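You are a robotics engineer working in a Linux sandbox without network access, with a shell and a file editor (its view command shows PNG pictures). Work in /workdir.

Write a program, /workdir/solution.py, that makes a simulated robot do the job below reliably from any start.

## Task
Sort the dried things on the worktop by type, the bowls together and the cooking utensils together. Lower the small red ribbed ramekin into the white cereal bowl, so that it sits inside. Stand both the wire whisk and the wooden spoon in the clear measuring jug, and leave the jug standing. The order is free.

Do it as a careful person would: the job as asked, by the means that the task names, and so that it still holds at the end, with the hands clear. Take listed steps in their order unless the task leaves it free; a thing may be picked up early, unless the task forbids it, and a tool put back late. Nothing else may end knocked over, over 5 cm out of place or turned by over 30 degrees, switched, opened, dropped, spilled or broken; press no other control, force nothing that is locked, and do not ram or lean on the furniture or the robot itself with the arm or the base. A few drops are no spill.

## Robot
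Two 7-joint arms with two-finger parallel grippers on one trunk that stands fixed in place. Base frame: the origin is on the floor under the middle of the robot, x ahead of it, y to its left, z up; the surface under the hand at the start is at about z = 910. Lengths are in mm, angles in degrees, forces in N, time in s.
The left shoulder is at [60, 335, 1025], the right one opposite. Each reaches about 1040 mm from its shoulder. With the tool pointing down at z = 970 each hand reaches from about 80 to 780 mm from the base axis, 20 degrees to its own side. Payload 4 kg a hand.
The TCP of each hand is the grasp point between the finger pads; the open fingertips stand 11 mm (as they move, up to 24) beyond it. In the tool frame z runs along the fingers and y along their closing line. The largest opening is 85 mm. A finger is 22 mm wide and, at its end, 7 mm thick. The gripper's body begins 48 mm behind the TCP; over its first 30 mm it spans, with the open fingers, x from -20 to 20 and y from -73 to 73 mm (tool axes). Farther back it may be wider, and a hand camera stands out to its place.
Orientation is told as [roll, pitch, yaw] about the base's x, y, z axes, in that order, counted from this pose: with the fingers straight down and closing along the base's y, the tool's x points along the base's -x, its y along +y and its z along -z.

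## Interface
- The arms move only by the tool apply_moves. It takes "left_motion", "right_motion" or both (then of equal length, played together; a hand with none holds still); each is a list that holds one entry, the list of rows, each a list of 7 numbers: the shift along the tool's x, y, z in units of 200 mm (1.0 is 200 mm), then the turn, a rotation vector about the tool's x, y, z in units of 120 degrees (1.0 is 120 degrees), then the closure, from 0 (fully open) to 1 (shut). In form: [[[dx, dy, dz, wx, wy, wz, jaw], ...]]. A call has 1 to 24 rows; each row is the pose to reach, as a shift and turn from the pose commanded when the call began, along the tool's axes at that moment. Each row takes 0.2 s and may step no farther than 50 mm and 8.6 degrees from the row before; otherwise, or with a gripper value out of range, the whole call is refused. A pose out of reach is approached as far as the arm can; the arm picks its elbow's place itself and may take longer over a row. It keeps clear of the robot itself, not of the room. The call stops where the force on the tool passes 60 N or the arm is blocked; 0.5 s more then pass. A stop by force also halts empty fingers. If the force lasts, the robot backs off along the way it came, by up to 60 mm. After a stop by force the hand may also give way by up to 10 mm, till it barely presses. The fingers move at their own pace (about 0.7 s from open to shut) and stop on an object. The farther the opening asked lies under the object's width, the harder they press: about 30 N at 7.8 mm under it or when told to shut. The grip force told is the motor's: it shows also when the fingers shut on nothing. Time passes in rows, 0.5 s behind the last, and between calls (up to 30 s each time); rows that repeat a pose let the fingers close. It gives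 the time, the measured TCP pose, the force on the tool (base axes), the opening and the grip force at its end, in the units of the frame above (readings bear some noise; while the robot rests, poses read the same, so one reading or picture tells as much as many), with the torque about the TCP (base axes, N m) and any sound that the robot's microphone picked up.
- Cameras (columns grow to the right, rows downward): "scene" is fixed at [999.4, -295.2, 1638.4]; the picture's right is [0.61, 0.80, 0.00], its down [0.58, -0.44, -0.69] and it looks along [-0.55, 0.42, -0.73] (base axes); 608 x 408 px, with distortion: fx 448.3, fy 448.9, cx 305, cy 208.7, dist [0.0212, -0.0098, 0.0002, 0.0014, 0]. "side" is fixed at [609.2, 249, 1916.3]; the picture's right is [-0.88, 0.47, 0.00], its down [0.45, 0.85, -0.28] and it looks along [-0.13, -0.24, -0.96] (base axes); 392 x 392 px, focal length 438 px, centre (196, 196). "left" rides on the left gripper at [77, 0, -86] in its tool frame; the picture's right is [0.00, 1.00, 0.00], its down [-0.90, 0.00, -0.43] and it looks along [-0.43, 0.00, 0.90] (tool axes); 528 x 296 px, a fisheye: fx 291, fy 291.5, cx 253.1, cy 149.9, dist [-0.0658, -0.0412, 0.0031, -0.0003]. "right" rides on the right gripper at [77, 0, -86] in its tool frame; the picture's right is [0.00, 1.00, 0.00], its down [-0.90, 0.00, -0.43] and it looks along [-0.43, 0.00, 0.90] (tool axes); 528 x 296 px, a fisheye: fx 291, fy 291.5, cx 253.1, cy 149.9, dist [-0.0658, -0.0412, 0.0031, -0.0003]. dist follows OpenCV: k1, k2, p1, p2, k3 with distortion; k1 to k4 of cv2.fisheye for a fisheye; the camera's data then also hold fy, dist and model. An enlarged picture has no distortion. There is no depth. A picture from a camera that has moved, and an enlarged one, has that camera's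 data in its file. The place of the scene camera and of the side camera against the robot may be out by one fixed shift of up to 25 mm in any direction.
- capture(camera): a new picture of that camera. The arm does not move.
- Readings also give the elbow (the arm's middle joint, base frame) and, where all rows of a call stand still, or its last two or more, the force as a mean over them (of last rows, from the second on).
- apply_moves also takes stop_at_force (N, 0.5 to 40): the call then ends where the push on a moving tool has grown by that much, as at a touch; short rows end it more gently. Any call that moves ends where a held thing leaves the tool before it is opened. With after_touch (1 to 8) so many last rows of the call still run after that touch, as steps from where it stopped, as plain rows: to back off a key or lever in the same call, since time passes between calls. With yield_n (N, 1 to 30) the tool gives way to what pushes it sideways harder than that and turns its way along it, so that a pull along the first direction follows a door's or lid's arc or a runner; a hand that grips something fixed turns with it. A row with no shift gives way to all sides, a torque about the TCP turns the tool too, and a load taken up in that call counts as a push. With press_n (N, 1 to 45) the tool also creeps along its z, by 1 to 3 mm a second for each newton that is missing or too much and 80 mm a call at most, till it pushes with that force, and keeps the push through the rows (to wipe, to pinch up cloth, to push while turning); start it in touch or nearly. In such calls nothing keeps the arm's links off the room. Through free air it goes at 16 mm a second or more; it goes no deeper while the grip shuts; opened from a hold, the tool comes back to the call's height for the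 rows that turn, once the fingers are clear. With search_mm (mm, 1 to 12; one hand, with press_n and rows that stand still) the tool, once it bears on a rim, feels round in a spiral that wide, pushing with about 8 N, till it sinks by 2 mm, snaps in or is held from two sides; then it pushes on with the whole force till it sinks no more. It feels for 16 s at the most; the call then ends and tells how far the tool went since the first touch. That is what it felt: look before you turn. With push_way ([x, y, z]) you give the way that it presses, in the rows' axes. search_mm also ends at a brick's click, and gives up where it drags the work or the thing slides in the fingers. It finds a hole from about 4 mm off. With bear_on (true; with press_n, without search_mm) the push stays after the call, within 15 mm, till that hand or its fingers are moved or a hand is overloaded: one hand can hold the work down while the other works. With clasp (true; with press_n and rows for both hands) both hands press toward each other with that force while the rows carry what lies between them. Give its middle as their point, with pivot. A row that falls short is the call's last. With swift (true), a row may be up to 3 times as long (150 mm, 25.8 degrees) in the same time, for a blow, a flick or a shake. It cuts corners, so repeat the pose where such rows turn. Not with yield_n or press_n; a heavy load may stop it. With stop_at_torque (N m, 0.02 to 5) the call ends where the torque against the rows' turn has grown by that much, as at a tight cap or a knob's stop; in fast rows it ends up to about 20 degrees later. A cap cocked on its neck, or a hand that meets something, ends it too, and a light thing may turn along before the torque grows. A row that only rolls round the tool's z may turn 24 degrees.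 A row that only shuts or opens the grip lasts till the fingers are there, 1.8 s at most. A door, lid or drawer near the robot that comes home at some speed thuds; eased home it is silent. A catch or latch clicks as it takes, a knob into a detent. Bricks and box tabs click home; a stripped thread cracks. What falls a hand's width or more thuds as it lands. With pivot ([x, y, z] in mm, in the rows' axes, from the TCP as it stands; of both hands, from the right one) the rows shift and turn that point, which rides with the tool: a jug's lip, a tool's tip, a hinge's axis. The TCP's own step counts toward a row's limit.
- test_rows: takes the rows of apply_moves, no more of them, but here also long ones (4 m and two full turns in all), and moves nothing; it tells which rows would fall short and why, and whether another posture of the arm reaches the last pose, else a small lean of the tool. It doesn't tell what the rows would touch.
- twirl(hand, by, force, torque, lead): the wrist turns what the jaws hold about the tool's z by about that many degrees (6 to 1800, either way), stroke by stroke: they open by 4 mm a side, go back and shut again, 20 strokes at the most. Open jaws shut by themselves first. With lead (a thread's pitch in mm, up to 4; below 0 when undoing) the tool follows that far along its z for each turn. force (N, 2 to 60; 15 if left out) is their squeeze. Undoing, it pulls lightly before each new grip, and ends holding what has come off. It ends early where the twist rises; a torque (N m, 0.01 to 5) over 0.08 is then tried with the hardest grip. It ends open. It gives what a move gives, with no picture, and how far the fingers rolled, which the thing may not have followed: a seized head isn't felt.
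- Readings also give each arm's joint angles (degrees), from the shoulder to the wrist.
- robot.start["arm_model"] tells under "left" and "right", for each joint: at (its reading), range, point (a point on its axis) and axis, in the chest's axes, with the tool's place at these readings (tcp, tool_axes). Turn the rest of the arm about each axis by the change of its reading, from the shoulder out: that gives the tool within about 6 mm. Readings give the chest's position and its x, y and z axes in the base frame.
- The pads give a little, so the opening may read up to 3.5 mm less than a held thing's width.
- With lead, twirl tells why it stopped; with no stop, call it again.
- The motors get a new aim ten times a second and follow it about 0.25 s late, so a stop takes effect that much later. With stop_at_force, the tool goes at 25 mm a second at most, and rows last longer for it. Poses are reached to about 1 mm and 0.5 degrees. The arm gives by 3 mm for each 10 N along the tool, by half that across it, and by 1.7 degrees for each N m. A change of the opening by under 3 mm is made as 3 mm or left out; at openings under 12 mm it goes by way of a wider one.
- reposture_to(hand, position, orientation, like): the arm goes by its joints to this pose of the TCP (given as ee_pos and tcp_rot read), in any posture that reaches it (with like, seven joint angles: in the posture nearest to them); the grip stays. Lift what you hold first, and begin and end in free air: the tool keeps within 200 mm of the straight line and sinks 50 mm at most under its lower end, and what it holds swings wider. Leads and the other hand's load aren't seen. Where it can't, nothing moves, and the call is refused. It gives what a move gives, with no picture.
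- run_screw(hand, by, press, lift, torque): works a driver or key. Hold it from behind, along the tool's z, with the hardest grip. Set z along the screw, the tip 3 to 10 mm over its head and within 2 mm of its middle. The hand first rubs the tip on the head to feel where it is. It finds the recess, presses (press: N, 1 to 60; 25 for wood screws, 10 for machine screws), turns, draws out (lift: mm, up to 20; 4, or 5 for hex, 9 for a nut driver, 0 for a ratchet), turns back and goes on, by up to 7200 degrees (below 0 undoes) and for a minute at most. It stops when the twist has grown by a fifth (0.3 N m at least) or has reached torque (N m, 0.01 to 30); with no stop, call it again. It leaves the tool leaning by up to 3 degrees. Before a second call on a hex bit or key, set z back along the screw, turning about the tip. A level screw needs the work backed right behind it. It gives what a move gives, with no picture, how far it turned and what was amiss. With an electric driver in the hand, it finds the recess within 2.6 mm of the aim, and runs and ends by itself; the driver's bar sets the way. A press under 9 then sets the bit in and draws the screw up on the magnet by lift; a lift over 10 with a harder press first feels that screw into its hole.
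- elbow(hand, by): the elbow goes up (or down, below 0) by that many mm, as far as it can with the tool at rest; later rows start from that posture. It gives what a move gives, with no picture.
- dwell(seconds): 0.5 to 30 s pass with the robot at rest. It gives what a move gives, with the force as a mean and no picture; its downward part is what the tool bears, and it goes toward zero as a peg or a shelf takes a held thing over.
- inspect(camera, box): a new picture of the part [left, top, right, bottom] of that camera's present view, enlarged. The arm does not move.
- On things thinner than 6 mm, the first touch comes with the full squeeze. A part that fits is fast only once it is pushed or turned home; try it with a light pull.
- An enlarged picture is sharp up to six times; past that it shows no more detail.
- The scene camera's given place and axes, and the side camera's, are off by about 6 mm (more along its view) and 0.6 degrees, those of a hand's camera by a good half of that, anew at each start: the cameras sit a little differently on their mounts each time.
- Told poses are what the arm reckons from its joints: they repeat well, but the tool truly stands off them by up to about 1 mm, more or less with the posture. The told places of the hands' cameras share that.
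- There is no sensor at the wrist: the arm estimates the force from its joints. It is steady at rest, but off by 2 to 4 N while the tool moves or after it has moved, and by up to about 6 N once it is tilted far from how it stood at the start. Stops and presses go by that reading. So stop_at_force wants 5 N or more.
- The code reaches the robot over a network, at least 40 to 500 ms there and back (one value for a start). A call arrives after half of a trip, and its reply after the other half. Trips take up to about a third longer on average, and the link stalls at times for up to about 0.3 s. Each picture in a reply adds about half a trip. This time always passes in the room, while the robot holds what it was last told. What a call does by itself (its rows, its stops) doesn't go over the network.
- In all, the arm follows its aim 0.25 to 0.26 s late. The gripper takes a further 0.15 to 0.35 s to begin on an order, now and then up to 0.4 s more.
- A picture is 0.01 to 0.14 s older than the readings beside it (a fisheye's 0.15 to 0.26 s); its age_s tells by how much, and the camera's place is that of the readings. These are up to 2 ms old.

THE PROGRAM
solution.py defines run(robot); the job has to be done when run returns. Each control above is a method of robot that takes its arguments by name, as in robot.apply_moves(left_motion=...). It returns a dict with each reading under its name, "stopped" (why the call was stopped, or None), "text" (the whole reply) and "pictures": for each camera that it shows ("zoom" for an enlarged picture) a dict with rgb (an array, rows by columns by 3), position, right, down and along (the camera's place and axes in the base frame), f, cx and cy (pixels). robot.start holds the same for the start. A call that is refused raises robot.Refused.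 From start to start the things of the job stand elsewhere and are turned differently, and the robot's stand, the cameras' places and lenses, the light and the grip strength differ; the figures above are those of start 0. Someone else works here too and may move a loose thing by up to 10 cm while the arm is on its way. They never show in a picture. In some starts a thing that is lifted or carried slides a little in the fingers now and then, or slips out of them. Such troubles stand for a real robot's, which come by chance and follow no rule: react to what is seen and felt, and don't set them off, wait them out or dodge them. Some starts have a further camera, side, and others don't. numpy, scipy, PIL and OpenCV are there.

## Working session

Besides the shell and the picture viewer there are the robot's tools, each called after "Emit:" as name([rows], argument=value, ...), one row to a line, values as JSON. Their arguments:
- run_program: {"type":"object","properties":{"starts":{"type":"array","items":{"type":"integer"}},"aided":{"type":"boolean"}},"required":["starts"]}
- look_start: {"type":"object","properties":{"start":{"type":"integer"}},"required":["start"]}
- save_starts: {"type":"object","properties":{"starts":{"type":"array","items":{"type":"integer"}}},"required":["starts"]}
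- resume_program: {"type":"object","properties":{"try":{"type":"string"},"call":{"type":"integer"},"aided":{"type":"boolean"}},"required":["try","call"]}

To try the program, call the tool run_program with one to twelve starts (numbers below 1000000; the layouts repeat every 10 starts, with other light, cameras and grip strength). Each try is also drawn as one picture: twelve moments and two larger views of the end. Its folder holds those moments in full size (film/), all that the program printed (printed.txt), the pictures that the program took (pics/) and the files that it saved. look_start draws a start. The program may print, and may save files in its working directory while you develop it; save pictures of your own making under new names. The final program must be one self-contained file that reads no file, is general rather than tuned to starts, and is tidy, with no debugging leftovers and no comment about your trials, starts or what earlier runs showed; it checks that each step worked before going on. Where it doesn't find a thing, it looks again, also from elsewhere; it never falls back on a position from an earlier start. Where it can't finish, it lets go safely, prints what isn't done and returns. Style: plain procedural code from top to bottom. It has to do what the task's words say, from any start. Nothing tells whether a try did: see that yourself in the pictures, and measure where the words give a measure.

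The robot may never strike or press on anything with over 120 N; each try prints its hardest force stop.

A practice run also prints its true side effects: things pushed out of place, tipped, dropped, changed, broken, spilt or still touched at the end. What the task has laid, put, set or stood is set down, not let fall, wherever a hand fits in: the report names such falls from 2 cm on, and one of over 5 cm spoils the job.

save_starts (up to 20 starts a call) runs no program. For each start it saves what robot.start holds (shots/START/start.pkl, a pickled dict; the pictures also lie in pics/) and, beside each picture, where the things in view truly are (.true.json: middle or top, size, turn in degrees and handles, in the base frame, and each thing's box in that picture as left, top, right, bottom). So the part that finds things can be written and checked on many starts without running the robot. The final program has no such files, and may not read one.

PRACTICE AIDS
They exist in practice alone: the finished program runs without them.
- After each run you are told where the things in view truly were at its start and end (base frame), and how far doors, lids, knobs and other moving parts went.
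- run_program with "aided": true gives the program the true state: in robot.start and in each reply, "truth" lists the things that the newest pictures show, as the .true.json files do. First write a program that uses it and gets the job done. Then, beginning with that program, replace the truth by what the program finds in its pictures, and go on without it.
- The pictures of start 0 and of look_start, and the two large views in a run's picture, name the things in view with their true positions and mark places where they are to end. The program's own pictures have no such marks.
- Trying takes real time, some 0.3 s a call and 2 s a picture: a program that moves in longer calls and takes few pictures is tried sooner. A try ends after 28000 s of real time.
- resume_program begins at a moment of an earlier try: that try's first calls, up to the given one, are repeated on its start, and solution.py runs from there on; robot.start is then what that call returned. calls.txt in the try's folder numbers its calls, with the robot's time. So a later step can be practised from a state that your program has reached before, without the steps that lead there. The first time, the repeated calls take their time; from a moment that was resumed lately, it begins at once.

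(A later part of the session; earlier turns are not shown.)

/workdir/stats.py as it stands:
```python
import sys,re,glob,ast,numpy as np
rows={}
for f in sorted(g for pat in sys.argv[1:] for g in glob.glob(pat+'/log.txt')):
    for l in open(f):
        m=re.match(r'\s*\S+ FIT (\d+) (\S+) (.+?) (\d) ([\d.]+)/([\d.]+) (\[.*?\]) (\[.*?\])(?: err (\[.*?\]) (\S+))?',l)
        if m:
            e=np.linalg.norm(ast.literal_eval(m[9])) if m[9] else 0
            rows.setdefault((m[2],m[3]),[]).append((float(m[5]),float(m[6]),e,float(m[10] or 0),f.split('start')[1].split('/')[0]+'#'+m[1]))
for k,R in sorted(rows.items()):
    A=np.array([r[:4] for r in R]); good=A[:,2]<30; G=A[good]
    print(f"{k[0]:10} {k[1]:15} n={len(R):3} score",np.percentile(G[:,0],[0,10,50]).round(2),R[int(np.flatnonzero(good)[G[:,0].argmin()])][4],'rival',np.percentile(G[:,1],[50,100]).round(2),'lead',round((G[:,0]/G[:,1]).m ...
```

Emit:
run_program(starts=[36,42,43,44,45,46,47,48,49,50,51,52], aided=true)

```text
start 36: the program ran to its end; ended at 342 s after 109 calls; force stops 0; side effects: none; picture: runs/010_start36/film.png
truly, at the start (base frame, mm): ramekin middle [409.0, -2.0, 933.0], turned 153.0 degrees; cereal bowl middle [638.0, 92.0, 944.0], turned 56.0 degrees; whisk middle [480.0, -219.0, 937.0], turned 0.0 degrees; measuring jug top [886.0, -33.0, 914.0], turned 93.0 degrees; wooden spoon middle [405.0, -149.0, 918.0], turned 1.0 degrees
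truly, at the end (base frame, mm): ramekin middle [639.0, 93.0, 949.0], turned 172.0 degrees; cereal bowl middle [638.0, 92.0, 944.0], turned 56.0 degrees; whisk middle [858.0, -19.0, 1041.0], turned -45.0 degrees; measuring jug top [886.0, -33.0, 914.0], turned 93.0 degrees; wooden spoon middle [934.0, -17.0, 1061.0], turned -156.0 degrees
truly, parts that move: top left unit drawer slides from 0 (shut) to 555 (open) mm: 0 at the start, 0 to 0 on the way, 0 at the end; crockery cupboard door turns from 0 (shut) to 108 (open) degrees: 0 at the start, 0 to 0 on the way, 0 at the end; soap pump slides from 0 (shut) to 13 (open) mm: -0 at the start, -0 to -0 on the way, -0 at the end; spray bottle trigger turns from 0 (shut) to 20 (open) degrees: -0 at the start, -0 to -0 on the way, -0 at the end; tap spout turns from 0 (shut) to 60 (open) degrees: 0 at the start, 0 to 0 on the way, 0 at the end
Starting afresh: stopped in row 11 (right hand): the held thing left the tool; the commanded pose is now the m

start 42: the program ran to its end; ended at 449 s after 183 calls; force stops 0; side effects: none; picture: runs/010_start42/film.png
truly, at the start (base frame, mm): ramekin middle [400.0, 201.0, 933.0], turned -91.0 degrees; cereal bowl middle [861.0, 158.0, 944.0], turned 168.0 degrees; whisk middle [537.0, -82.0, 937.0], turned -172.0 degrees; measuring jug top [807.0, -126.0, 914.0], turned 49.0 degrees; wooden spoon middle [399.0, 51.0, 918.0], turned 170.0 degrees
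truly, at the end (base frame, mm): ramekin middle [860.0, 158.0, 949.0], turned -129.0 degrees; cereal bowl middle [861.0, 158.0, 944.0], turned 168.0 degrees; whisk middle [791.0, -95.0, 1044.0], turned -92.0 degrees; measuring jug top [808.0, -126.0, 914.0], turned 49.0 degrees; wooden spoon middle [854.0, -112.0, 1052.0], turned -166.0 degrees
truly, parts that move: soap pump slides from 0 (shut) to 13 (open) mm: -0 at the start, -0 to -0 on the way, -0 at the end; top left unit drawer slides from 0 (shut) to 555 (open) mm: 0 at the start, 0 to 0 on the way, 0 at the end; spray bottle trigger turns from 0 (shut) to 20 (open) degrees: -0 at the start, -0 to -0 on the way, -0 at the end; crockery cupboard door turns from 0 (shut) to 108 (open) degrees: 0 at the start, 0 to 0 on the way, 0 at the end; tap spout turns from 0 (shut) to 60 (open) degrees: 0 at the start, 0 to 0 on the way, 0 at the end
Starting afresh: stopped in row 5 (right hand): the held thing left the tool; the commanded pose is now the me
Starting afresh: stopped in row 5 (right hand): the held thing left the tool; the commanded pose is now the me
Starting afresh: stopped in row 9 (right hand): the held thing left the tool; the commanded pose is now the me
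Starting afresh: stopped in row 5 (right hand): the held thing left the tool; the commanded pose is now the me

start 43: the program ran to its end; ended at 278 s after 90 calls; force stops 0; side effects: none; picture: runs/010_start43/film.png
truly, at the start (base frame, mm): ramekin middle [579.0, 174.0, 933.0], turned -47.0 degrees; cereal bowl middle [831.0, 196.0, 944.0], turned 161.0 degrees; whisk middle [447.0, -58.0, 937.0], turned -13.0 degrees; measuring jug top [762.0, -107.0, 914.0], turned 50.0 degrees; wooden spoon middle [386.0, 45.0, 918.0], turned -178.0 degrees; checked tea towel middle [599.0, 546.0, 911.0], its own corners [[264.0, 780.0, 911.0], [268.0, 317.0, 912.0], [930.0, 309.0, 911.0], [925.0, 771.0, 911.0]], 100% lying open
truly, at the end (base frame, mm): ramekin middle [832.0, 196.0, 949.0], turned -48.0 degrees; cereal bowl middle [831.0, 196.0, 944.0], turned 161.0 degrees; whisk middle [733.0, -84.0, 1038.0], turned -52.0 degrees; measuring jug top [766.0, -106.0, 914.0], turned 51.0 degrees; wooden spoon middle [814.0, -91.0, 1060.0], turned -166.0 degrees
truly, parts that move: soap pump slides from 0 (shut) to 13 (open) mm: -0 at the start, -0 to -0 on the way, -0 at the end; top left unit drawer slides from 0 (shut) to 555 (open) mm: 0 at the start, 0 to 0 on the way, 0 at the end; spray bottle trigger turns from 0 (shut) to 20 (open) degrees: -0 at the start, -0 to -0 on the way, -0 at the end; crockery cupboard door turns from 0 (shut) to 108 (open) degrees: 0 at the start, 0 to 0 on the way, 0 at the end; tap spout turns from 0 (shut) to 60 (open) degrees: 0 at the start, 0 to 0 on the way, 0 at the end

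start 44: the program ran to its end; ended at 301 s after 114 calls; force stops 0; side effects: none; picture: runs/010_start44/film.png
truly, at the start (base frame, mm): ramekin middle [498.0, 197.0, 933.0], turned -154.0 degrees; cereal bowl middle [686.0, 112.0, 944.0], turned -156.0 degrees; whisk middle [390.0, -135.0, 937.0], turned -2.0 degrees; measuring jug top [804.0, -110.0, 914.0], turned 178.0 degrees; wooden spoon middle [418.0, 61.0, 918.0], turned -9.0 degrees
truly, at the end (base frame, mm): ramekin middle [687.0, 113.0, 949.0], turned -173.0 degrees; cereal bowl middle [686.0, 112.0, 944.0], turned -156.0 degrees; whisk middle [789.0, -83.0, 1043.0], turned -61.0 degrees; measuring jug top [827.0, -109.0, 914.0], turned -177.0 degrees; wooden spoon middle [884.0, -106.0, 1049.0], turned -168.0 degrees
truly, parts that move: soap pump slides from 0 (shut) to 13 (open) mm: -0 at the start, -0 to -0 on the way, -0 at the end; top left unit drawer slides from 0 (shut) to 555 (open) mm: 0 at the start, 0 to 0 on the way, 0 at the end; second left unit drawer slides from 0 (shut) to 555 (open) mm: 0 at the start, 0 to 0 on the way, 0 at the end; crockery cupboard door turns from 0 (shut) to 108 (open) degrees: 0 at the start, 0 to 0 on the way, 0 at the end; tap spout turns from 0 (shut) to 60 (open) degrees: 0 at the start, 0 to 0 on the way, 0 at the end
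Starting afresh: stopped in row 4 (left hand): the held thing left the tool; the commanded pose is now the mea

start 45: the program ran to its end; ended at 239 s after 86 calls; force stops 0; side effects: none; picture: runs/010_start45/film.png
truly, at the start (base frame, mm): ramekin middle [551.0, -20.0, 933.0], turned -34.0 degrees; cereal bowl middle [754.0, 128.0, 944.0], turned -13.0 degrees; whisk middle [430.0, -170.0, 937.0], turned 0.0 degrees; measuring jug top [754.0, -85.0, 914.0], turned -143.0 degrees; wooden spoon middle [377.0, 95.0, 918.0], turned -89.0 degrees
truly, at the end (base frame, mm): ramekin middle [754.0, 129.0, 949.0], turned -24.0 degrees; cereal bowl middle [754.0, 128.0, 944.0], turned -13.0 degrees; whisk middle [724.0, -63.0, 1038.0], turned -46.0 degrees; measuring jug top [759.0, -81.0, 914.0], turned -145.0 degrees; wooden spoon middle [801.0, -48.0, 1043.0], turned -166.0 degrees
truly, parts that move: soap pump slides from 0 (shut) to 13 (open) mm: -0 at the start, -0 to -0 on the way, -0 at the end; spray bottle trigger turns from 0 (shut) to 20 (open) degrees: -0 at the start, -0 to -0 on the way, -0 at the end; top left unit drawer slides from 0 (shut) to 555 (open) mm: 0 at the start, 0 to 0 on the way, 0 at the end; crockery cupboard door turns from 0 (shut) to 108 (open) degrees: 0 at the start, 0 to 0 on the way, 0 at the end; tap spout turns from 0 (shut) to 60 (open) degrees: 0 at the start, 0 to 0 on the way, 0 at the end

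start 46: the program ran to its end; ended at 258 s after 93 calls; force stops 0; side effects: none; picture: runs/010_start46/film.png
truly, at the start (base frame, mm): ramekin middle [409.0, -2.0, 933.0], turned 153.0 degrees; cereal bowl middle [638.0, 92.0, 944.0], turned 56.0 degrees; whisk middle [480.0, -219.0, 937.0], turned 0.0 degrees; measuring jug top [886.0, -33.0, 914.0], turned 93.0 degrees; wooden spoon middle [405.0, -149.0, 918.0], turned 1.0 degrees
truly, at the end (base frame, mm): ramekin middle [639.0, 92.0, 949.0], turned 172.0 degrees; cereal bowl middle [638.0, 92.0, 944.0], turned 56.0 degrees; whisk middle [854.0, -10.0, 1038.0], turned -55.0 degrees; measuring jug top [886.0, -34.0, 914.0], turned 93.0 degrees; wooden spoon middle [933.0, -14.0, 1061.0], turned -161.0 degrees
truly, parts that move: top left unit drawer slides from 0 (shut) to 555 (open) mm: 0 at the start, 0 to 0 on the way, 0 at the end; crockery cupboard door turns from 0 (shut) to 108 (open) degrees: 0 at the start, 0 to 0 on the way, 0 at the end; soap pump slides from 0 (shut) to 13 (open) mm: -0 at the start, -0 to -0 on the way, -0 at the end; spray bottle trigger turns from 0 (shut) to 20 (open) degrees: -0 at the start, -0 to -0 on the way, -0 at the end; tap spout turns from 0 (shut) to 60 (open) degrees: 0 at the start, 0 to 0 on the way, 0 at the end

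start 47: the program ran to its end; ended at 246 s after 88 calls; force stops 0; side effects: none; picture: runs/010_start47/film.png
truly, at the start (base frame, mm): ramekin middle [559.0, 114.0, 933.0], turned -6.0 degrees; cereal bowl middle [786.0, 83.0, 944.0], turned 89.0 degrees; whisk middle [430.0, -234.0, 937.0], turned 0.0 degrees; measuring jug top [792.0, -178.0, 914.0], turned -141.0 degrees; wooden spoon middle [573.0, -38.0, 918.0], turned -2.0 degrees; measuring jug middle [781.0, -187.0, 982.0], turned -141.0 degrees
truly, at the end (base frame, mm): ramekin middle [787.0, 85.0, 949.0], turned -12.0 degrees; cereal bowl middle [787.0, 83.0, 944.0], turned 89.0 degrees; whisk middle [760.0, -152.0, 1035.0], turned -51.0 degrees; measuring jug top [794.0, -178.0, 914.0], turned -141.0 degrees; wooden spoon middle [844.0, -164.0, 1059.0], turned -170.0 degrees; checked tea towel middle [599.0, 446.0, 911.0], its own corners [[264.0, 680.0, 911.0], [268.0, 217.0, 912.0], [930.0, 209.0, 911.0], [925.0, 671.0, 911.0]], 100% lying open
truly, parts that move: soap pump slides from 0 (shut) to 13 (open) mm: -0 at the start, -0 to -0 on the way, -0 at the end; top left unit drawer slides from 0 (shut) to 555 (open) mm: 0 at the start, 0 to 0 on the way, 0 at the end; spray bottle trigger turns from 0 (shut) to 20 (open) degrees: -0 at the start, -0 to -0 on the way, -0 at the end; food waste caddy lid turns from 0 (shut) to 108 (open) degrees: -0 at the start, -0 to -0 on the way, -0 at the end; tap spout turns from 0 (shut) to 60 (open) degrees: 0 at the start, 0 to 0 on the way, 0 at the end

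start 48: the program ran to its end; ended at 310 s after 108 calls; force stops 0; side effects: none; picture: runs/010_start48/film.png
truly, at the start (base frame, mm): ramekin middle [542.0, 33.0, 933.0], turned 82.0 degrees; cereal bowl middle [786.0, 170.0, 944.0], turned 79.0 degrees; whisk middle [464.0, -163.0, 937.0], turned -18.0 degrees; measuring jug top [756.0, -90.0, 914.0], turned 40.0 degrees; wooden spoon middle [393.0, 104.0, 918.0], turned 105.0 degrees
truly, at the end (base frame, mm): ramekin middle [787.0, 171.0, 949.0], turned 94.0 degrees; cereal bowl middle [786.0, 170.0, 944.0], turned 79.0 degrees; whisk middle [724.0, -67.0, 1038.0], turned -53.0 degrees; measuring jug top [756.0, -90.0, 914.0], turned 40.0 degrees; wooden spoon middle [803.0, -71.0, 1061.0], turned -162.0 degrees; checked tea towel middle [549.0, 496.0, 911.0], its own corners [[214.0, 730.0, 911.0], [218.0, 267.0, 912.0], [880.0, 259.0, 911.0], [875.0, 721.0, 911.0]], 100% lying open
truly, parts that move: soap pump slides from 0 (shut) to 13 (open) mm: -0 at the start, -0 to -0 on the way, -0 at the end; top left unit drawer slides from 0 (shut) to 555 (open) mm: 0 at the start, 0 to 0 on the way, 0 at the end; tap spout turns from 0 (shut) to 60 (open) degrees: 0 at the start, 0 to 0 on the way, 0 at the end
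Starting afresh: stopped (right hand): the held thing left the tool; the commanded pose is now the measured on

start 49: the program ran to its end; ended at 255 s after 85 calls; force stops 0; side effects: none; picture: runs/010_start49/film.png
truly, at the start (base frame, mm): ramekin middle [321.0, 195.0, 933.0], turned -56.0 degrees; cereal bowl middle [604.0, 135.0, 944.0], turned 26.0 degrees; whisk middle [479.0, -121.0, 937.0], turned 177.0 degrees; measuring jug top [793.0, -66.0, 914.0], turned -19.0 degrees; wooden spoon middle [440.0, -20.0, 918.0], turned 0.0 degrees; checked tea towel middle [599.0, 496.0, 911.0], its own corners [[264.0, 730.0, 911.0], [268.0, 267.0, 912.0], [930.0, 259.0, 911.0], [925.0, 721.0, 911.0]], 100% lying open
truly, at the end (base frame, mm): ramekin middle [605.0, 136.0, 949.0], turned -54.0 degrees; cereal bowl middle [604.0, 135.0, 944.0], turned 26.0 degrees; whisk middle [750.0, -50.0, 1029.0], turned -28.0 degrees; measuring jug top [793.0, -66.0, 914.0], turned -20.0 degrees; wooden spoon middle [838.0, -43.0, 1061.0], turned -147.0 degrees
truly, parts that move: soap pump slides from 0 (shut) to 13 (open) mm: -0 at the start, -0 to -0 on the way, -0 at the end; top left unit drawer slides from 0 (shut) to 555 (open) mm: 0 at the start, 0 to 0 on the way, 0 at the end; crockery cupboard door turns from 0 (shut) to 108 (open) degrees: 0 at the start, 0 to 0 on the way, 0 at the end; tap spout turns from 0 (shut) to 60 (open) degrees: 0 at the start, 0 to 0 on the way, 0 at the end

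start 50: the program ran to its end; ended at 259 s after 86 calls; force stops 0; side effects: none; picture: runs/010_start50/film.png
truly, at the start (base frame, mm): ramekin middle [486.0, 213.0, 933.0], turned -26.0 degrees; cereal bowl middle [747.0, 211.0, 944.0], turned -73.0 degrees; whisk middle [375.0, -59.0, 937.0], turned 172.0 degrees; measuring jug top [737.0, -44.0, 914.0], turned -86.0 degrees; wooden spoon middle [457.0, 94.0, 918.0], turned -4.0 degrees; measuring jug middle [738.0, -59.0, 982.0], turned -86.0 degrees
truly, at the end (base frame, mm): ramekin middle [747.0, 213.0, 949.0], turned -28.0 degrees; cereal bowl middle [747.0, 211.0, 944.0], turned -73.0 degrees; whisk middle [699.0, -28.0, 1036.0], turned -37.0 degrees; measuring jug top [737.0, -44.0, 914.0], turned -86.0 degrees; wooden spoon middle [783.0, -22.0, 1060.0], turned -157.0 degrees
truly, parts that move: soap pump slides from 0 (shut) to 13 (open) mm: -0 at the start, -0 to -0 on the way, -0 at the end; top left unit drawer slides from 0 (shut) to 555 (open) mm: 0 at the start, 0 to 0 on the way, 0 at the end; second left unit drawer slides from 0 (shut) to 555 (open) mm: 0 at the start, 0 to 0 on the way, 0 at the end; spray bottle trigger turns from 0 (shut) to 20 (open) degrees: -0 at the start, -0 to -0 on the way, -0 at the end; crockery cupboard door turns from 0 (shut) to 108 (open) degrees: 0 at the start, 0 to 0 on the way, 0 at the end; tap spout turns from 0 (shut) to 60 (open) degrees: 0 at the start, 0 to 0 on the way, 0 at the end

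start 51: the program ran to its end; ended at 272 s after 96 calls; force stops 0; side effects: none; picture: runs/010_start51/film.png
truly, at the start (base frame, mm): ramekin middle [338.0, 134.0, 933.0], turned 62.0 degrees; cereal bowl middle [682.0, 82.0, 944.0], turned 149.0 degrees; whisk middle [430.0, -187.0, 937.0], turned 0.0 degrees; measuring jug top [756.0, -149.0, 914.0], turned -44.0 degrees; wooden spoon middle [440.0, -67.0, 918.0], turned 0.0 degrees
truly, at the end (base frame, mm): ramekin middle [684.0, 83.0, 949.0], turned 73.0 degrees; cereal bowl middle [682.0, 82.0, 944.0], turned 149.0 degrees; whisk middle [718.0, -123.0, 1031.0], turned -44.0 degrees; measuring jug top [756.0, -149.0, 914.0], turned -44.0 degrees; wooden spoon middle [804.0, -133.0, 1060.0], turned -165.0 degrees
truly, parts that move: soap pump slides from 0 (shut) to 13 (open) mm: -0 at the start, -0 to -0 on the way, -0 at the end; top left unit drawer slides from 0 (shut) to 555 (open) mm: 0 at the start, 0 to 0 on the way, 0 at the end; crockery cupboard door turns from 0 (shut) to 108 (open) degrees: 0 at the start, 0 to 0 on the way, 0 at the end; tap spout turns from 0 (shut) to 60 (open) degrees: 0 at the start, 0 to 0 on the way, 0 at the end

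start 52: the program ran to its end; ended at 293 s after 108 calls; force stops 0; side effects: none; picture: runs/010_start52/film.png
truly, at the start (base frame, mm): ramekin middle [400.0, 201.0, 933.0], turned -91.0 degrees; cereal bowl middle [861.0, 158.0, 944.0], turned 168.0 degrees; whisk middle [537.0, -82.0, 937.0], turned -172.0 degrees; measuring jug top [807.0, -126.0, 914.0], turned 49.0 degrees; wooden spoon middle [399.0, 51.0, 918.0], turned 170.0 degrees
truly, at the end (base frame, mm): ramekin middle [863.0, 160.0, 949.0], turned -140.0 degrees; cereal bowl middle [862.0, 158.0, 944.0], turned 167.0 degrees; whisk middle [786.0, -95.0, 1039.0], turned -71.0 degrees; measuring jug top [807.0, -126.0, 914.0], turned 49.0 degrees; wooden spoon middle [854.0, -109.0, 1060.0], turned -163.0 degrees
truly, parts that move: soap pump slides from 0 (shut) to 13 (open) mm: -0 at the start, -0 to -0 on the way, -0 at the end; top left unit drawer slides from 0 (shut) to 555 (open) mm: 0 at the start, 0 to 0 on the way, 0 at the end; second left unit drawer slides from 0 (shut) to 555 (open) mm: 0 at the start, 0 to 0 on the way, 0 at the end; spray bottle trigger turns from 0 (shut) to 20 (open) degrees: -0 at the start, -0 to -0 on the way, -0 at the end; crockery cupboard door turns from 0 (shut) to 108 (open) degrees: 0 at the start, 0 to 0 on the way, 0 at the end; tap spout turns from 0 (shut) to 60 (open) degrees: 0 at the start, 0 to 0 on the way, 0 at the end
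Starting afresh: stopped in row 5 (right hand): the held thing left the tool; the commanded pose is now the me
```

```bash
cd /workdir && grep -n -B4 -A3 "left the tool" runs/010_start42/log.txt | cut -c1-200 | grep -v PRINT; echo; for s in 44 48 52 36; do echo == $s; grep -n -B3 "left the tool" runs/010_start$s/log.txt | cut -c1-200 | grep -v PRINT; done
```

```text
64- 168.8 FIT 19 look_again whisk 1 0.53/0.35 [390.0, -93.0, 940.0] [0.99, 0.11, -0.07] err [-5.0, 7.0, -0.0] 1.5
65- 168.8 apply right t=171.5 [587.6, -71.3, 988.7] [25, 41, -2, 57, 1, 82, -20] op 45.2 0.1  
66- 171.5 apply right t=174.2 [588.0, -70.9, 935.9] [26, 43, 0, 63, 0, 74, -20] op 45.2 0.0  
67- 174.2 apply right t=176.1 [587.9, -71.0, 936.3] [26, 43, 0, 63, 0, 74, -20] op 20.0 36.3  
68: 176.1 apply right t=177.3 [587.9, -70.8, 1010.0] [26, 41, 0, 54, 0, 85, -20] op 0.0 29.3 stopped in row 5 (right hand): the held thing left the tool; the commanded  
70- 177.3 apply right t=178.1 [588.1, -70.9, 1010.3] [26, 41, 0, 54, 0, 86, -20] op 0.0 28.9  
71- 178.1 apply right t=179.5 [587.8, -70.9, 1009.7] [26, 41, 0, 54, 0, 86, -20] op 40.0 0.2  
72- 179.5 apply right t=181.3 [587.5, -70.7, 1109.2] [26, 43, 1, 32, 0, 106, -19] op 40.0 0.1  
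--
86- 216.6 FIT 25 look_again whisk 1 0.53/0.34 [395.0, -90.0, 940.0] [0.99, 0.12, -0.07] err [-1.0, -2.0, -0.0] 0.7
87- 216.6 apply right t=219.6 [593.3, -67.0, 990.0] [26, 42, 0, 55, 0, 83, -19] op 45.2 0.0  
88- 219.6 apply right t=222.3 [593.2, -67.3, 935.3] [26, 44, 0, 62, 0, 74, -19] op 45.2 0.1  
89- 222.3 apply right t=224.2 [593.2, -66.7, 935.9] [27, 44, 0, 61, 0, 75, -20] op 20.0 35.8  
90: 224.2 apply right t=225.7 [593.1, -67.4, 1021.8] [26, 42, 0, 50, 0, 89, -19] op 0.0 28.9 stopped in row 5 (right hand): the held thing left the tool; the commanded  
92- 225.7 apply right t=226.4 [593.1, -67.4, 1021.6] [26, 42, 0, 50, 0, 89, -19] op 0.0 29.0  
93- 226.4 apply right t=227.6 [593.1, -67.4, 1021.6] [26, 42, 0, 50, 0, 89, -19] op 40.0 0.0  
94- 227.6 apply right t=229.2 [592.6, -67.1, 1109.6] [27, 44, 1, 28, 0, 107, -19] op 40.0 0.0  
--
115- 278.8 FIT 35 look_again whisk 1 0.56/0.37 [457.0, -17.0, 940.0] [0.99, 0.14, -0.07] err [-3.0, 1.0, -0.0] 0.0
116- 278.8 apply right t=281.5 [650.2, 10.2, 991.9] [33, 44, 1, 52, 6, 70, -26] op 45.2 0.1  
117- 281.5 apply right t=284.2 [651.3, 10.5, 937.2] [33, 46, 1, 58, 6, 62, -27] op 45.2 0.1  
118- 284.2 apply right t=286.1 [651.3, 10.5, 937.3] [33, 46, 1, 58, 6, 62, -27] op 20.0 36.1  
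119: 286.1 apply right t=288.5 [650.9, 10.9, 1097.0] [33, 47, 1, 28, 6, 92, -24] op 0.0 28.6 stopped in row 9 (right hand): the held thing left the tool; the commanded  
121- 288.5 apply right t=289.2 [650.8, 10.8, 1096.9] [33, 47, 1, 28, 6, 92, -24] op 0.0 29.1  
122- 289.2 apply right t=290.6 [650.8, 10.9, 1096.9] [33, 47, 1, 28, 6, 92, -24] op 40.0 0.1  
123- 290.6 apply right t=291.8 [633.9, 0.8, 1110.7] [33, 42, 1, 34, 6, 90, -24] op 40.0 0.1  
--
137- 328.0 FIT 41 look_again whisk 1 0.57/0.34 [489.0, -68.0, 940.0] [0.94, 0.33, -0.07] err [-6.0, 16.0, 8.0] 4.4
138- 328.0 apply right t=331.0 [674.1, -3.1, 991.1] [29, 46, -1, 48, 3, 71, -10] op 44.8 0.1  
139- 331.0 apply right t=333.7 [674.8, -3.3, 938.2] [28, 48, -1, 55, 3, 62, -10] op 44.8 0.1  
140- 333.7 apply right t=335.6 [674.8, -3.4, 938.4] [28, 48, -1, 55, 3, 62, -11] op 19.6 35.6  
141: 335.6 apply right t=337.0 [674.3, -3.3, 1007.4] [28, 46, -1, 46, 3, 73, -10] op 0.0 28.9 stopped in row 5 (right hand): the held thing left the tool; the commanded  
143- 337.0 apply right t=337.7 [674.4, -3.4, 1007.4] [28, 46, -1, 46, 3, 73, -10] op 0.0 28.3  
144- 337.7 apply right t=339.1 [674.4, -3.4, 1007.4] [28, 46, -1, 46, 3, 73, -10] op 40.0 0.0  
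145- 339.1 apply right t=340.9 [656.5, -12.8, 1109.7] [29, 44, -1, 31, 3, 90, -9] op 40.0 0.0  

== 44
16-  45.2 apply left t=46.3 [499.7, 239.1, 1017.0] [12, 8, 3, 107, -5, 45, 12] op 40.4 0.1  
17-  46.3 apply left t=49.1 [499.3, 239.9, 962.1] [9, 12, 0, 113, -4, 35, 11] op 40.4 0.0  
18-  49.1 apply left t=50.5 [499.3, 239.2, 963.0] [9, 12, -1, 114, -5, 35, 12] op 7.6 44.1  
19:  50.5 apply left t=51.8 [498.7, 239.1, 1029.8] [10, 7, 0, 106, -3, 47, 10] op 0.0 31.2 stopped in row 4 (left hand): the held thing left the tool; the commanded p 
== 48
36-  92.5 apply right t=95.3 [400.7, 71.7, 935.0] [48, 35, -3, 79, 2, 66, -126] op 45.2 0.0  
37-  95.3 apply right t=96.7 [400.6, 71.6, 935.2] [48, 35, -3, 79, 2, 66, -126] op 11.9 44.4  
38-  96.7 apply right t=99.7 [400.8, 72.7, 1136.0] [49, 31, -1, 48, 1, 101, -125] op 11.9 44.1  
39:  99.7 repos right t=102.4 [426.8, 36.3, 1146.4] [44, 30, -2, 48, 1, 102, -102] op 0.0 35.0 stopped (right hand): the held thing left the tool; the commanded pose is n ['heard: thud']
== 52
64- 166.7 apply right t=169.2 [586.0, -70.9, 990.1] [25, 41, -1, 57, 1, 82, -17] op 44.9 0.0  
65- 169.2 apply right t=171.9 [585.6, -70.8, 935.2] [26, 43, -1, 64, 1, 74, -18] op 44.9 0.1  
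66- 171.9 apply right t=173.8 [585.7, -70.8, 935.4] [26, 43, -1, 64, 1, 74, -18] op 20.1 39.2  
67: 173.8 apply right t=175.1 [585.8, -71.5, 1013.0] [26, 40, -1, 54, 1, 86, -17] op 0.0 31.9 stopped in row 5 (right hand): the held thing left the tool; the commanded  
== 36
65- 181.3 apply right t=185.0 [421.5, -219.5, 990.5] [16, 13, -2, 102, 1, 65, 163] op 45.2 0.0  
66- 185.0 apply right t=188.1 [421.9, -219.1, 935.7] [15, 17, -2, 108, 1, 54, 163] op 45.2 0.1  
67- 188.1 apply right t=189.7 [421.9, -219.1, 935.8] [15, 17, -2, 109, 1, 54, 163] op 20.0 28.7  
68: 189.7 apply right t=192.4 [421.2, -219.4, 1104.0] [14, 9, -4, 86, 0, 85, 163] op 0.0 23.5 stopped in row 11 (right hand): the held thing left the tool; the commanded 
```

```bash
cd /workdir && python3 troubles.py runs/010_* | cut -c1-900; python3 stats.py 'runs/010_*'; ls runs/010_start42 runs/010_start42/film; cat runs/010_start42/printed.txt
```

```text
runs/010_start36 grip 29.6   6 held ramekin centre in tool [-4. 40. 32.] tilt 3|  13 held spoon grip pt [-5.  1. 17.] pivot 4|  15 held spoon grip pt [-5.  1. 18.] pivot 4|  21 MOVED whisk by [-48.  82.  -8.] turn 15 [survey whisk]|  27 held whisk grip pt [-3.  4. 10.] pivot -2|  29 held whisk grip pt [-3.  5. 10.] pivot -3|  30 held whisk grip pt [-4.  4. 10.] pivot -2
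runs/010_start42 grip 35.7   6 held ramekin centre in tool [-12.  41.  32.] tilt 6|  11 held spoon grip pt [ 6. -0. 20.] pivot -2|  13 held spoon grip pt [ 6.  0. 20.] pivot -2|  20 MOVED whisk by [ 1. 12.  0.] turn 2 [survey whisk]|  31 MOVED whisk by [59. 70.  0.] turn 1 [sil>pick_up>look_again whisk]|  36 MOVED whisk by [ 36. -67.  -8.] turn 15 [survey whisk]|  48 held whisk grip pt [ 2.  3. 15.] pivot -17|  50 held whisk grip pt [ 2.  2. 14.] pivot -16
runs/010_start43 grip 23.6   6 held ramekin centre in tool [-12.  39.  25.] tilt 2|  11 held spoon grip pt [ 3.  0. 18.] pivot -2|  13 held spoon grip pt [ 3.  0. 18.] pivot -1|  19 held whisk grip pt [2. 0. 9.] pivot -9|  21 held whisk grip pt [ 1. -0.  9.] pivot -9|  23 held whisk grip pt [0. 0. 9.] pivot -9
runs/010_start44 grip 43.6   6 MOVED ramekin by [-6. 11.  0.] turn 0 [survey ramekin]|  12 held ramekin centre in tool [-5. 40. 31.] tilt 2|  17 held spoon grip pt [ 0. -0. 18.] pivot 1|  20 held spoon grip pt [ 6.  1. 18.] pivot 1|  21 held spoon grip pt [ 6.  0. 18.] pivot 0|  26 held whisk grip pt [-6.  0.  8.] pivot -7|  28 held whisk grip pt [-7. -0.  9.] pivot -7|  29 held whisk grip pt [-7.  0.  8.] pivot -6|  30 held whisk grip pt [-12.   0.   8.] pivot -6|  32 MOVED jug by [12.  1.  0.] turn 0 [tand_utensil>check_jug whisk]
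runs/010_start45 grip 39.1   6 held ramekin centre in tool [-9. 41. 30.] tilt 2|  11 held spoon grip pt [ 7. -0. 17.] pivot -2|  13 held spoon grip pt [ 7. -1. 17.] pivot -2|  14 held spoon grip pt [ 6. -1. 17.] pivot -2|  19 held whisk grip pt [1. 0. 8.] pivot -9|  21 held whisk grip pt [ 1. -1.  7.] pivot -9
runs/010_start46 grip 29.6   6 held ramekin centre in tool [-3. 39. 32.] tilt 3|  12 held spoon grip pt [-1.  0. 19.] pivot -2|  14 held spoon grip pt [-1.  0. 18.] pivot -1|  21 held whisk grip pt [2. 1. 8.] pivot -9|  26 held whisk grip pt [3. 1. 8.] pivot -9|  27 held whisk grip pt [3. 0. 8.] pivot -9|  28 held whisk grip pt [3. 0. 9.] pivot -9|  29 held whisk grip pt [2. 0. 8.] pivot -9
runs/010_start47 grip 38.9   6 held ramekin centre in tool [-13.  40.  27.] tilt 2|  11 held spoon grip pt [ 3. -0. 19.] pivot -1|  13 held spoon grip pt [ 2. -1. 19.] pivot -1|  19 held whisk grip pt [-4. -0.  8.] pivot -9|  22 held whisk grip pt [-3. -0.  8.] pivot -9|  23 held whisk grip pt [-3.  0.  8.] pivot -9|  24 held whisk grip pt [-3. -0.  8.] pivot -9
runs/010_start48 grip 43.3   6 held ramekin centre in tool [-6. 40. 34.] tilt 9|  11 MOVED spoon by [   9. -123.    0.] turn 18 [survey spoon]|  17 held spoon grip pt [ 3.  0. 18.] pivot 2|  19 held spoon grip pt [ 3.  0. 18.] pivot 3|  20 held spoon grip pt [ 3.  0. 17.] pivot 2|  25 held whisk grip pt [2. 0. 9.] pivot -9|  27 held whisk grip pt [-3. -0.  9.] pivot -8|  28 held whisk grip pt [-2.  0.  9.] pivot -8
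runs/010_start49 grip 28.6   6 held ramekin centre in tool [-4. 40. 31.] tilt 2|  11 held spoon grip pt [ 2. -0. 18.] pivot -2|  13 held spoon grip pt [ 1. -0. 18.] pivot -2|  19 held whisk grip pt [ 2. -0.  8.] pivot -9|  21 held whisk grip pt [2. 0. 8.] pivot -9|  22 held whisk grip pt [ 1. -0.  8.] pivot -9
runs/010_start50 grip 26.7   6 held ramekin centre in tool [-9. 40. 34.] tilt 4|  7 held ramekin centre in tool [-9. 40. 35.] tilt 4|  11 held spoon grip pt [ 3. -0. 18.] pivot 1|  14 held spoon grip pt [ 2. -0. 18.] pivot 1|  19 held whisk grip pt [-2. -0.  8.] pivot -8|  21 held whisk grip pt [-1. -0.  9.] pivot -8|  22 held whisk grip pt [-1. -0.  8.] pivot -7
runs/010_start51 grip 27.0   6 held ramekin centre in tool [-7. 42. 30.] tilt 1|  10 MOVED spoon by [-47. -34.   0.] turn 0 [sil>pick_up>look_again spoon]|  11 MOVED spoon by [-12.  -8.   0.] turn 0 [sil>pick_up>look_again spoon]|  15 held spoon grip pt [-4.  0. 18.] pivot -2|  17 held spoon grip pt [-5.  0. 18.] pivot -2|  18 held spoon grip pt [-4.  0. 18.] pivot -1|  23 held whisk grip pt [-2. -0.  7.] pivot -9|  25 held whisk grip pt [-1.  1.  7.] pivot -9|  27 held whisk grip pt [-2.  0.  8.] pivot -9
runs/010_start52 grip 40.0   6 held ramekin centre in tool [-12.  38.  29.] tilt 6|  11 held spoon grip pt [17. -1. 16.] pivot 3|  13 held spoon grip pt [17. -1. 17.] pivot 4|  14 held spoon grip pt [17. -1. 16.] pivot 3|  25 held whisk grip pt [7. 0. 7.] pivot -8|  27 held whisk grip pt [ 6. -0.  7.] pivot -9|  28 held whisk grip pt [6. 0. 7.] pivot -8
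check_jug  jug             n= 24 score [0.53 0.59 0.65] 52#16 rival [0.32 0.37] lead 1.54 err [ 3.  9. 12.] BAD []
check_jug  upright spoon   n= 24 score [0.44 0.56 0.62] 50#16 rival [0.3  0.48] lead 1.35 err [ 6. 13. 15.] BAD []
check_jug  upright whisk   n= 12 score [0.47 0.49 0.54] 49#24 rival [0.39 0.44] lead 1.2 err [19. 23. 23.] BAD []
look_again bowl            n= 14 score [0.54 0.55 0.6 ] 46#7 rival [0.44 0.5 ] lead 1.18 err [ 3. 11. 11.] BAD []
look_again jug             n= 57 score [0.53 0.56 0.61] 43#21 rival [0.34 0.51] lead 1.18 err [4. 7. 8.] BAD []
look_again ramekin         n= 38 score [0.54 0.59 0.68] 50#5 rival [0.22 0.27] lead 2.19 err [4. 5. 6.] BAD []
look_again spoon           n= 31 score [0.52 0.54 0.6 ] 52#10 rival [0.38 0.42] lead 1.34 err [ 4.  9. 15.] BAD [('51#10', 0.57, 45)]
look_again whisk           n= 42 score [0.5  0.52 0.56] 45#18 rival [0.34 0.47] lead 1.13 err [ 6. 14. 23.] BAD [('42#31', 0.54, 30)]
survey     bowl            n= 20 score [0.55 0.58 0.66] 48#14 rival [0.37 0.46] lead 1.31 err [ 3. 16. 19.] BAD []
survey     jug             n= 20 score [0.49 0.5  0.54] 44#3 rival [0.36 0.46] lead 1.2 err [4. 7. 7.] BAD []
survey     ramekin         n= 13 score [0.51 0.53 0.63] 51#3 rival [0.28 0.29] lead 1.89 err [2. 4. 4.] BAD []
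survey     spoon           n= 14 score [0.61 0.67 0.7 ] 46#3 rival [0.44 0.49] lead 1.43 err [3. 7. 8.] BAD []
survey     whisk           n= 20 score [0.49 0.54 0.57] 36#24 rival [0.44 0.47] lead 1.17 err [ 6. 16. 19.] BAD []
watch      upright ramekin n= 12 score [0.68 0.68 0.69] 45#7 rival [0.35 0.36] lead 1.92 err [2. 5. 7.] BAD []
watch      upright spoon   n= 24 score [0.59 0.63 0.7 ] 47#12 rival [0.4 0.6] lead 1.12 err [ 7.  9. 13.] BAD []
watch      upright whisk   n= 29 score [0.42 0.44 0.5 ] 52#26 rival [0.32 0.49] lead 1.06 err [11. 17. 29.] BAD [('36#28', 0.49, 31), ('36#30', 0.49, 37), ('42#51', 0.53, 31), ('43#20', 0.44, 95), ('47#20', 0.44, 97), ('51#24', 0.42, 113)]
runs/010_start42:
calls.txt
film
film.png
log.txt
pics
pics.pkl
printed.txt
solution.py

runs/010_start42/film:
00_0s.png
01_40s.png
02_56s.png
03_80s.png
04_104s.png
05_130s.png
06_172s.png
07_210s.png
08_259s.png
09_322s.png
10_392s.png
11_449s.png
Starting afresh: stopped in row 5 (right hand): the held thing left the tool; the commanded pose is now the me
Starting afresh: stopped in row 5 (right hand): the held thing left the tool; the commanded pose is now the me
Starting afresh: stopped in row 9 (right hand): the held thing left the tool; the commanded pose is now the me
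Starting afresh: stopped in row 5 (right hand): the held thing left the tool; the commanded pose is now the me
```

```bash
cd /workdir && for f in runs/*/log.txt; do grep -B1 "left the tool" $f | grep -v PRINT | grep -v '^--' | cut -c1-150 | awk -v f=$f '{print substr(f,6,12), $0}' | grep -A1 -E "op [0-9.]+ " | awk '{print}' ; done | cut -c1-170 | head -60
```

```text
006_start15/  151.8 apply right t=154.3 [425.2, -131.6, 936.2] [26, 21, -3, 102, 2, 56, 151] op 20.0 40.4  
006_start15/  154.3 apply right t=156.0 [425.8, -132.4, 1023.1] [27, 16, -2, 92, 1, 71, 152] op 0.0 32.5 stopped in row 6 (right hand): the held thing left the too
006_start21/   80.7 apply right t=83.1 [415.5, -66.8, 935.3] [33, 25, -4, 96, 2, 59, 142] op 11.5 44.7  
006_start21/   83.1 apply right t=84.9 [414.8, -66.6, 1013.7] [34, 20, -3, 88, 1, 72, 143] op 0.0 35.9 stopped in row 5 (right hand): the held thing left the tool;
006_start21/  211.5 apply right t=214.4 [373.8, -188.9, 936.2] [24, 13, -1, 114, 1, 53, 155] op 19.9 44.5  
006_start21/  214.4 apply right t=216.2 [373.3, -189.3, 1023.4] [23, 7, -1, 104, 0, 69, 155] op 0.0 33.3 stopped in row 6 (right hand): the held thing left the too
006_start6/l   81.9 apply right t=84.5 [379.2, -148.4, 935.7] [30, 16, 0, 110, 0, 54, 152] op 12.0 35.1  
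006_start6/l   84.5 apply right t=86.3 [378.5, -148.0, 1031.8] [29, 9, -1, 99, 0, 72, 151] op 0.0 26.8 stopped in row 6 (right hand): the held thing left the tool;
008_start23/   85.2 apply right t=87.0 [412.7, 42.6, 935.8] [46, 33, -1, 82, 0, 65, -45] op 11.5 33.0  
008_start23/   87.0 apply right t=88.9 [413.4, 42.3, 1049.9] [46, 28, -1, 68, 0, 83, -44] op 0.0 26.3 stopped in row 7 (right hand): the held thing left the tool; 
008_start29/   83.6 apply right t=85.0 [407.8, -19.0, 936.1] [39, 27, -4, 92, 2, 61, 136] op 12.1 41.0  
008_start29/   85.0 apply right t=88.1 [407.2, -19.3, 1135.8] [39, 21, -4, 63, 2, 95, 137] op 0.0 30.2 stopped in row 12 (right hand): the held thing left the tool
008_start32/  161.0 apply right t=162.4 [596.5, -69.5, 935.3] [25, 44, -2, 61, 1, 75, -17] op 19.9 24.5  
008_start32/  162.4 apply right t=163.7 [595.9, -69.0, 1016.7] [25, 42, -2, 50, 1, 88, -17] op 0.0 19.4 stopped in row 5 (right hand): the held thing left the tool
008_start32/  326.4 apply right t=327.7 [591.5, -65.2, 935.5] [26, 44, 0, 62, 0, 75, -14] op 19.9 24.9  
008_start32/  327.7 apply right t=329.2 [590.9, -64.5, 1011.8] [26, 42, 0, 52, 0, 87, -15] op 0.0 20.6 stopped in row 5 (right hand): the held thing left the tool;
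009_start36/  183.4 apply right t=185.4 [423.1, -219.4, 935.5] [14, 17, -4, 108, 2, 54, 162] op 20.0 28.8  
009_start36/  185.4 apply right t=188.7 [422.9, -219.5, 1135.1] [13, 9, -5, 81, 1, 90, 163] op 0.0 20.7 stopped in row 12 (right hand): the held thing left the too
010_start36/  188.1 apply right t=189.7 [421.9, -219.1, 935.8] [15, 17, -2, 109, 1, 54, 163] op 20.0 28.7  
010_start36/  189.7 apply right t=192.4 [421.2, -219.4, 1104.0] [14, 9, -4, 86, 0, 85, 163] op 0.0 23.5 stopped in row 11 (right hand): the held thing left the too
010_start42/  174.2 apply right t=176.1 [587.9, -71.0, 936.3] [26, 43, 0, 63, 0, 74, -20] op 20.0 36.3  
010_start42/  176.1 apply right t=177.3 [587.9, -70.8, 1010.0] [26, 41, 0, 54, 0, 85, -20] op 0.0 29.3 stopped in row 5 (right hand): the held thing left the tool;
010_start42/  222.3 apply right t=224.2 [593.2, -66.7, 935.9] [27, 44, 0, 61, 0, 75, -20] op 20.0 35.8  
010_start42/  224.2 apply right t=225.7 [593.1, -67.4, 1021.8] [26, 42, 0, 50, 0, 89, -19] op 0.0 28.9 stopped in row 5 (right hand): the held thing left the tool;
010_start42/  284.2 apply right t=286.1 [651.3, 10.5, 937.3] [33, 46, 1, 58, 6, 62, -27] op 20.0 36.1  
010_start42/  286.1 apply right t=288.5 [650.9, 10.9, 1097.0] [33, 47, 1, 28, 6, 92, -24] op 0.0 28.6 stopped in row 9 (right hand): the held thing left the tool; 
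010_start42/  333.7 apply right t=335.6 [674.8, -3.4, 938.4] [28, 48, -1, 55, 3, 62, -11] op 19.6 35.6  
010_start42/  335.6 apply right t=337.0 [674.3, -3.3, 1007.4] [28, 46, -1, 46, 3, 73, -10] op 0.0 28.9 stopped in row 5 (right hand): the held thing left the tool;
010_start44/   49.1 apply left t=50.5 [499.3, 239.2, 963.0] [9, 12, -1, 114, -5, 35, 12] op 7.6 44.1  
010_start44/   50.5 apply left t=51.8 [498.7, 239.1, 1029.8] [10, 7, 0, 106, -3, 47, 10] op 0.0 31.2 stopped in row 4 (left hand): the held thing left the tool; th
010_start48/   96.7 apply right t=99.7 [400.8, 72.7, 1136.0] [49, 31, -1, 48, 1, 101, -125] op 11.9 44.1  
010_start48/   99.7 repos right t=102.4 [426.8, 36.3, 1146.4] [44, 30, -2, 48, 1, 102, -102] op 0.0 35.0 stopped (right hand): the held thing left the tool; the co
010_start52/  171.9 apply right t=173.8 [585.7, -70.8, 935.4] [26, 43, -1, 64, 1, 74, -18] op 20.1 39.2  
010_start52/  173.8 apply right t=175.1 [585.8, -71.5, 1013.0] [26, 40, -1, 54, 1, 86, -17] op 0.0 31.9 stopped in row 5 (right hand): the held thing left the tool
```

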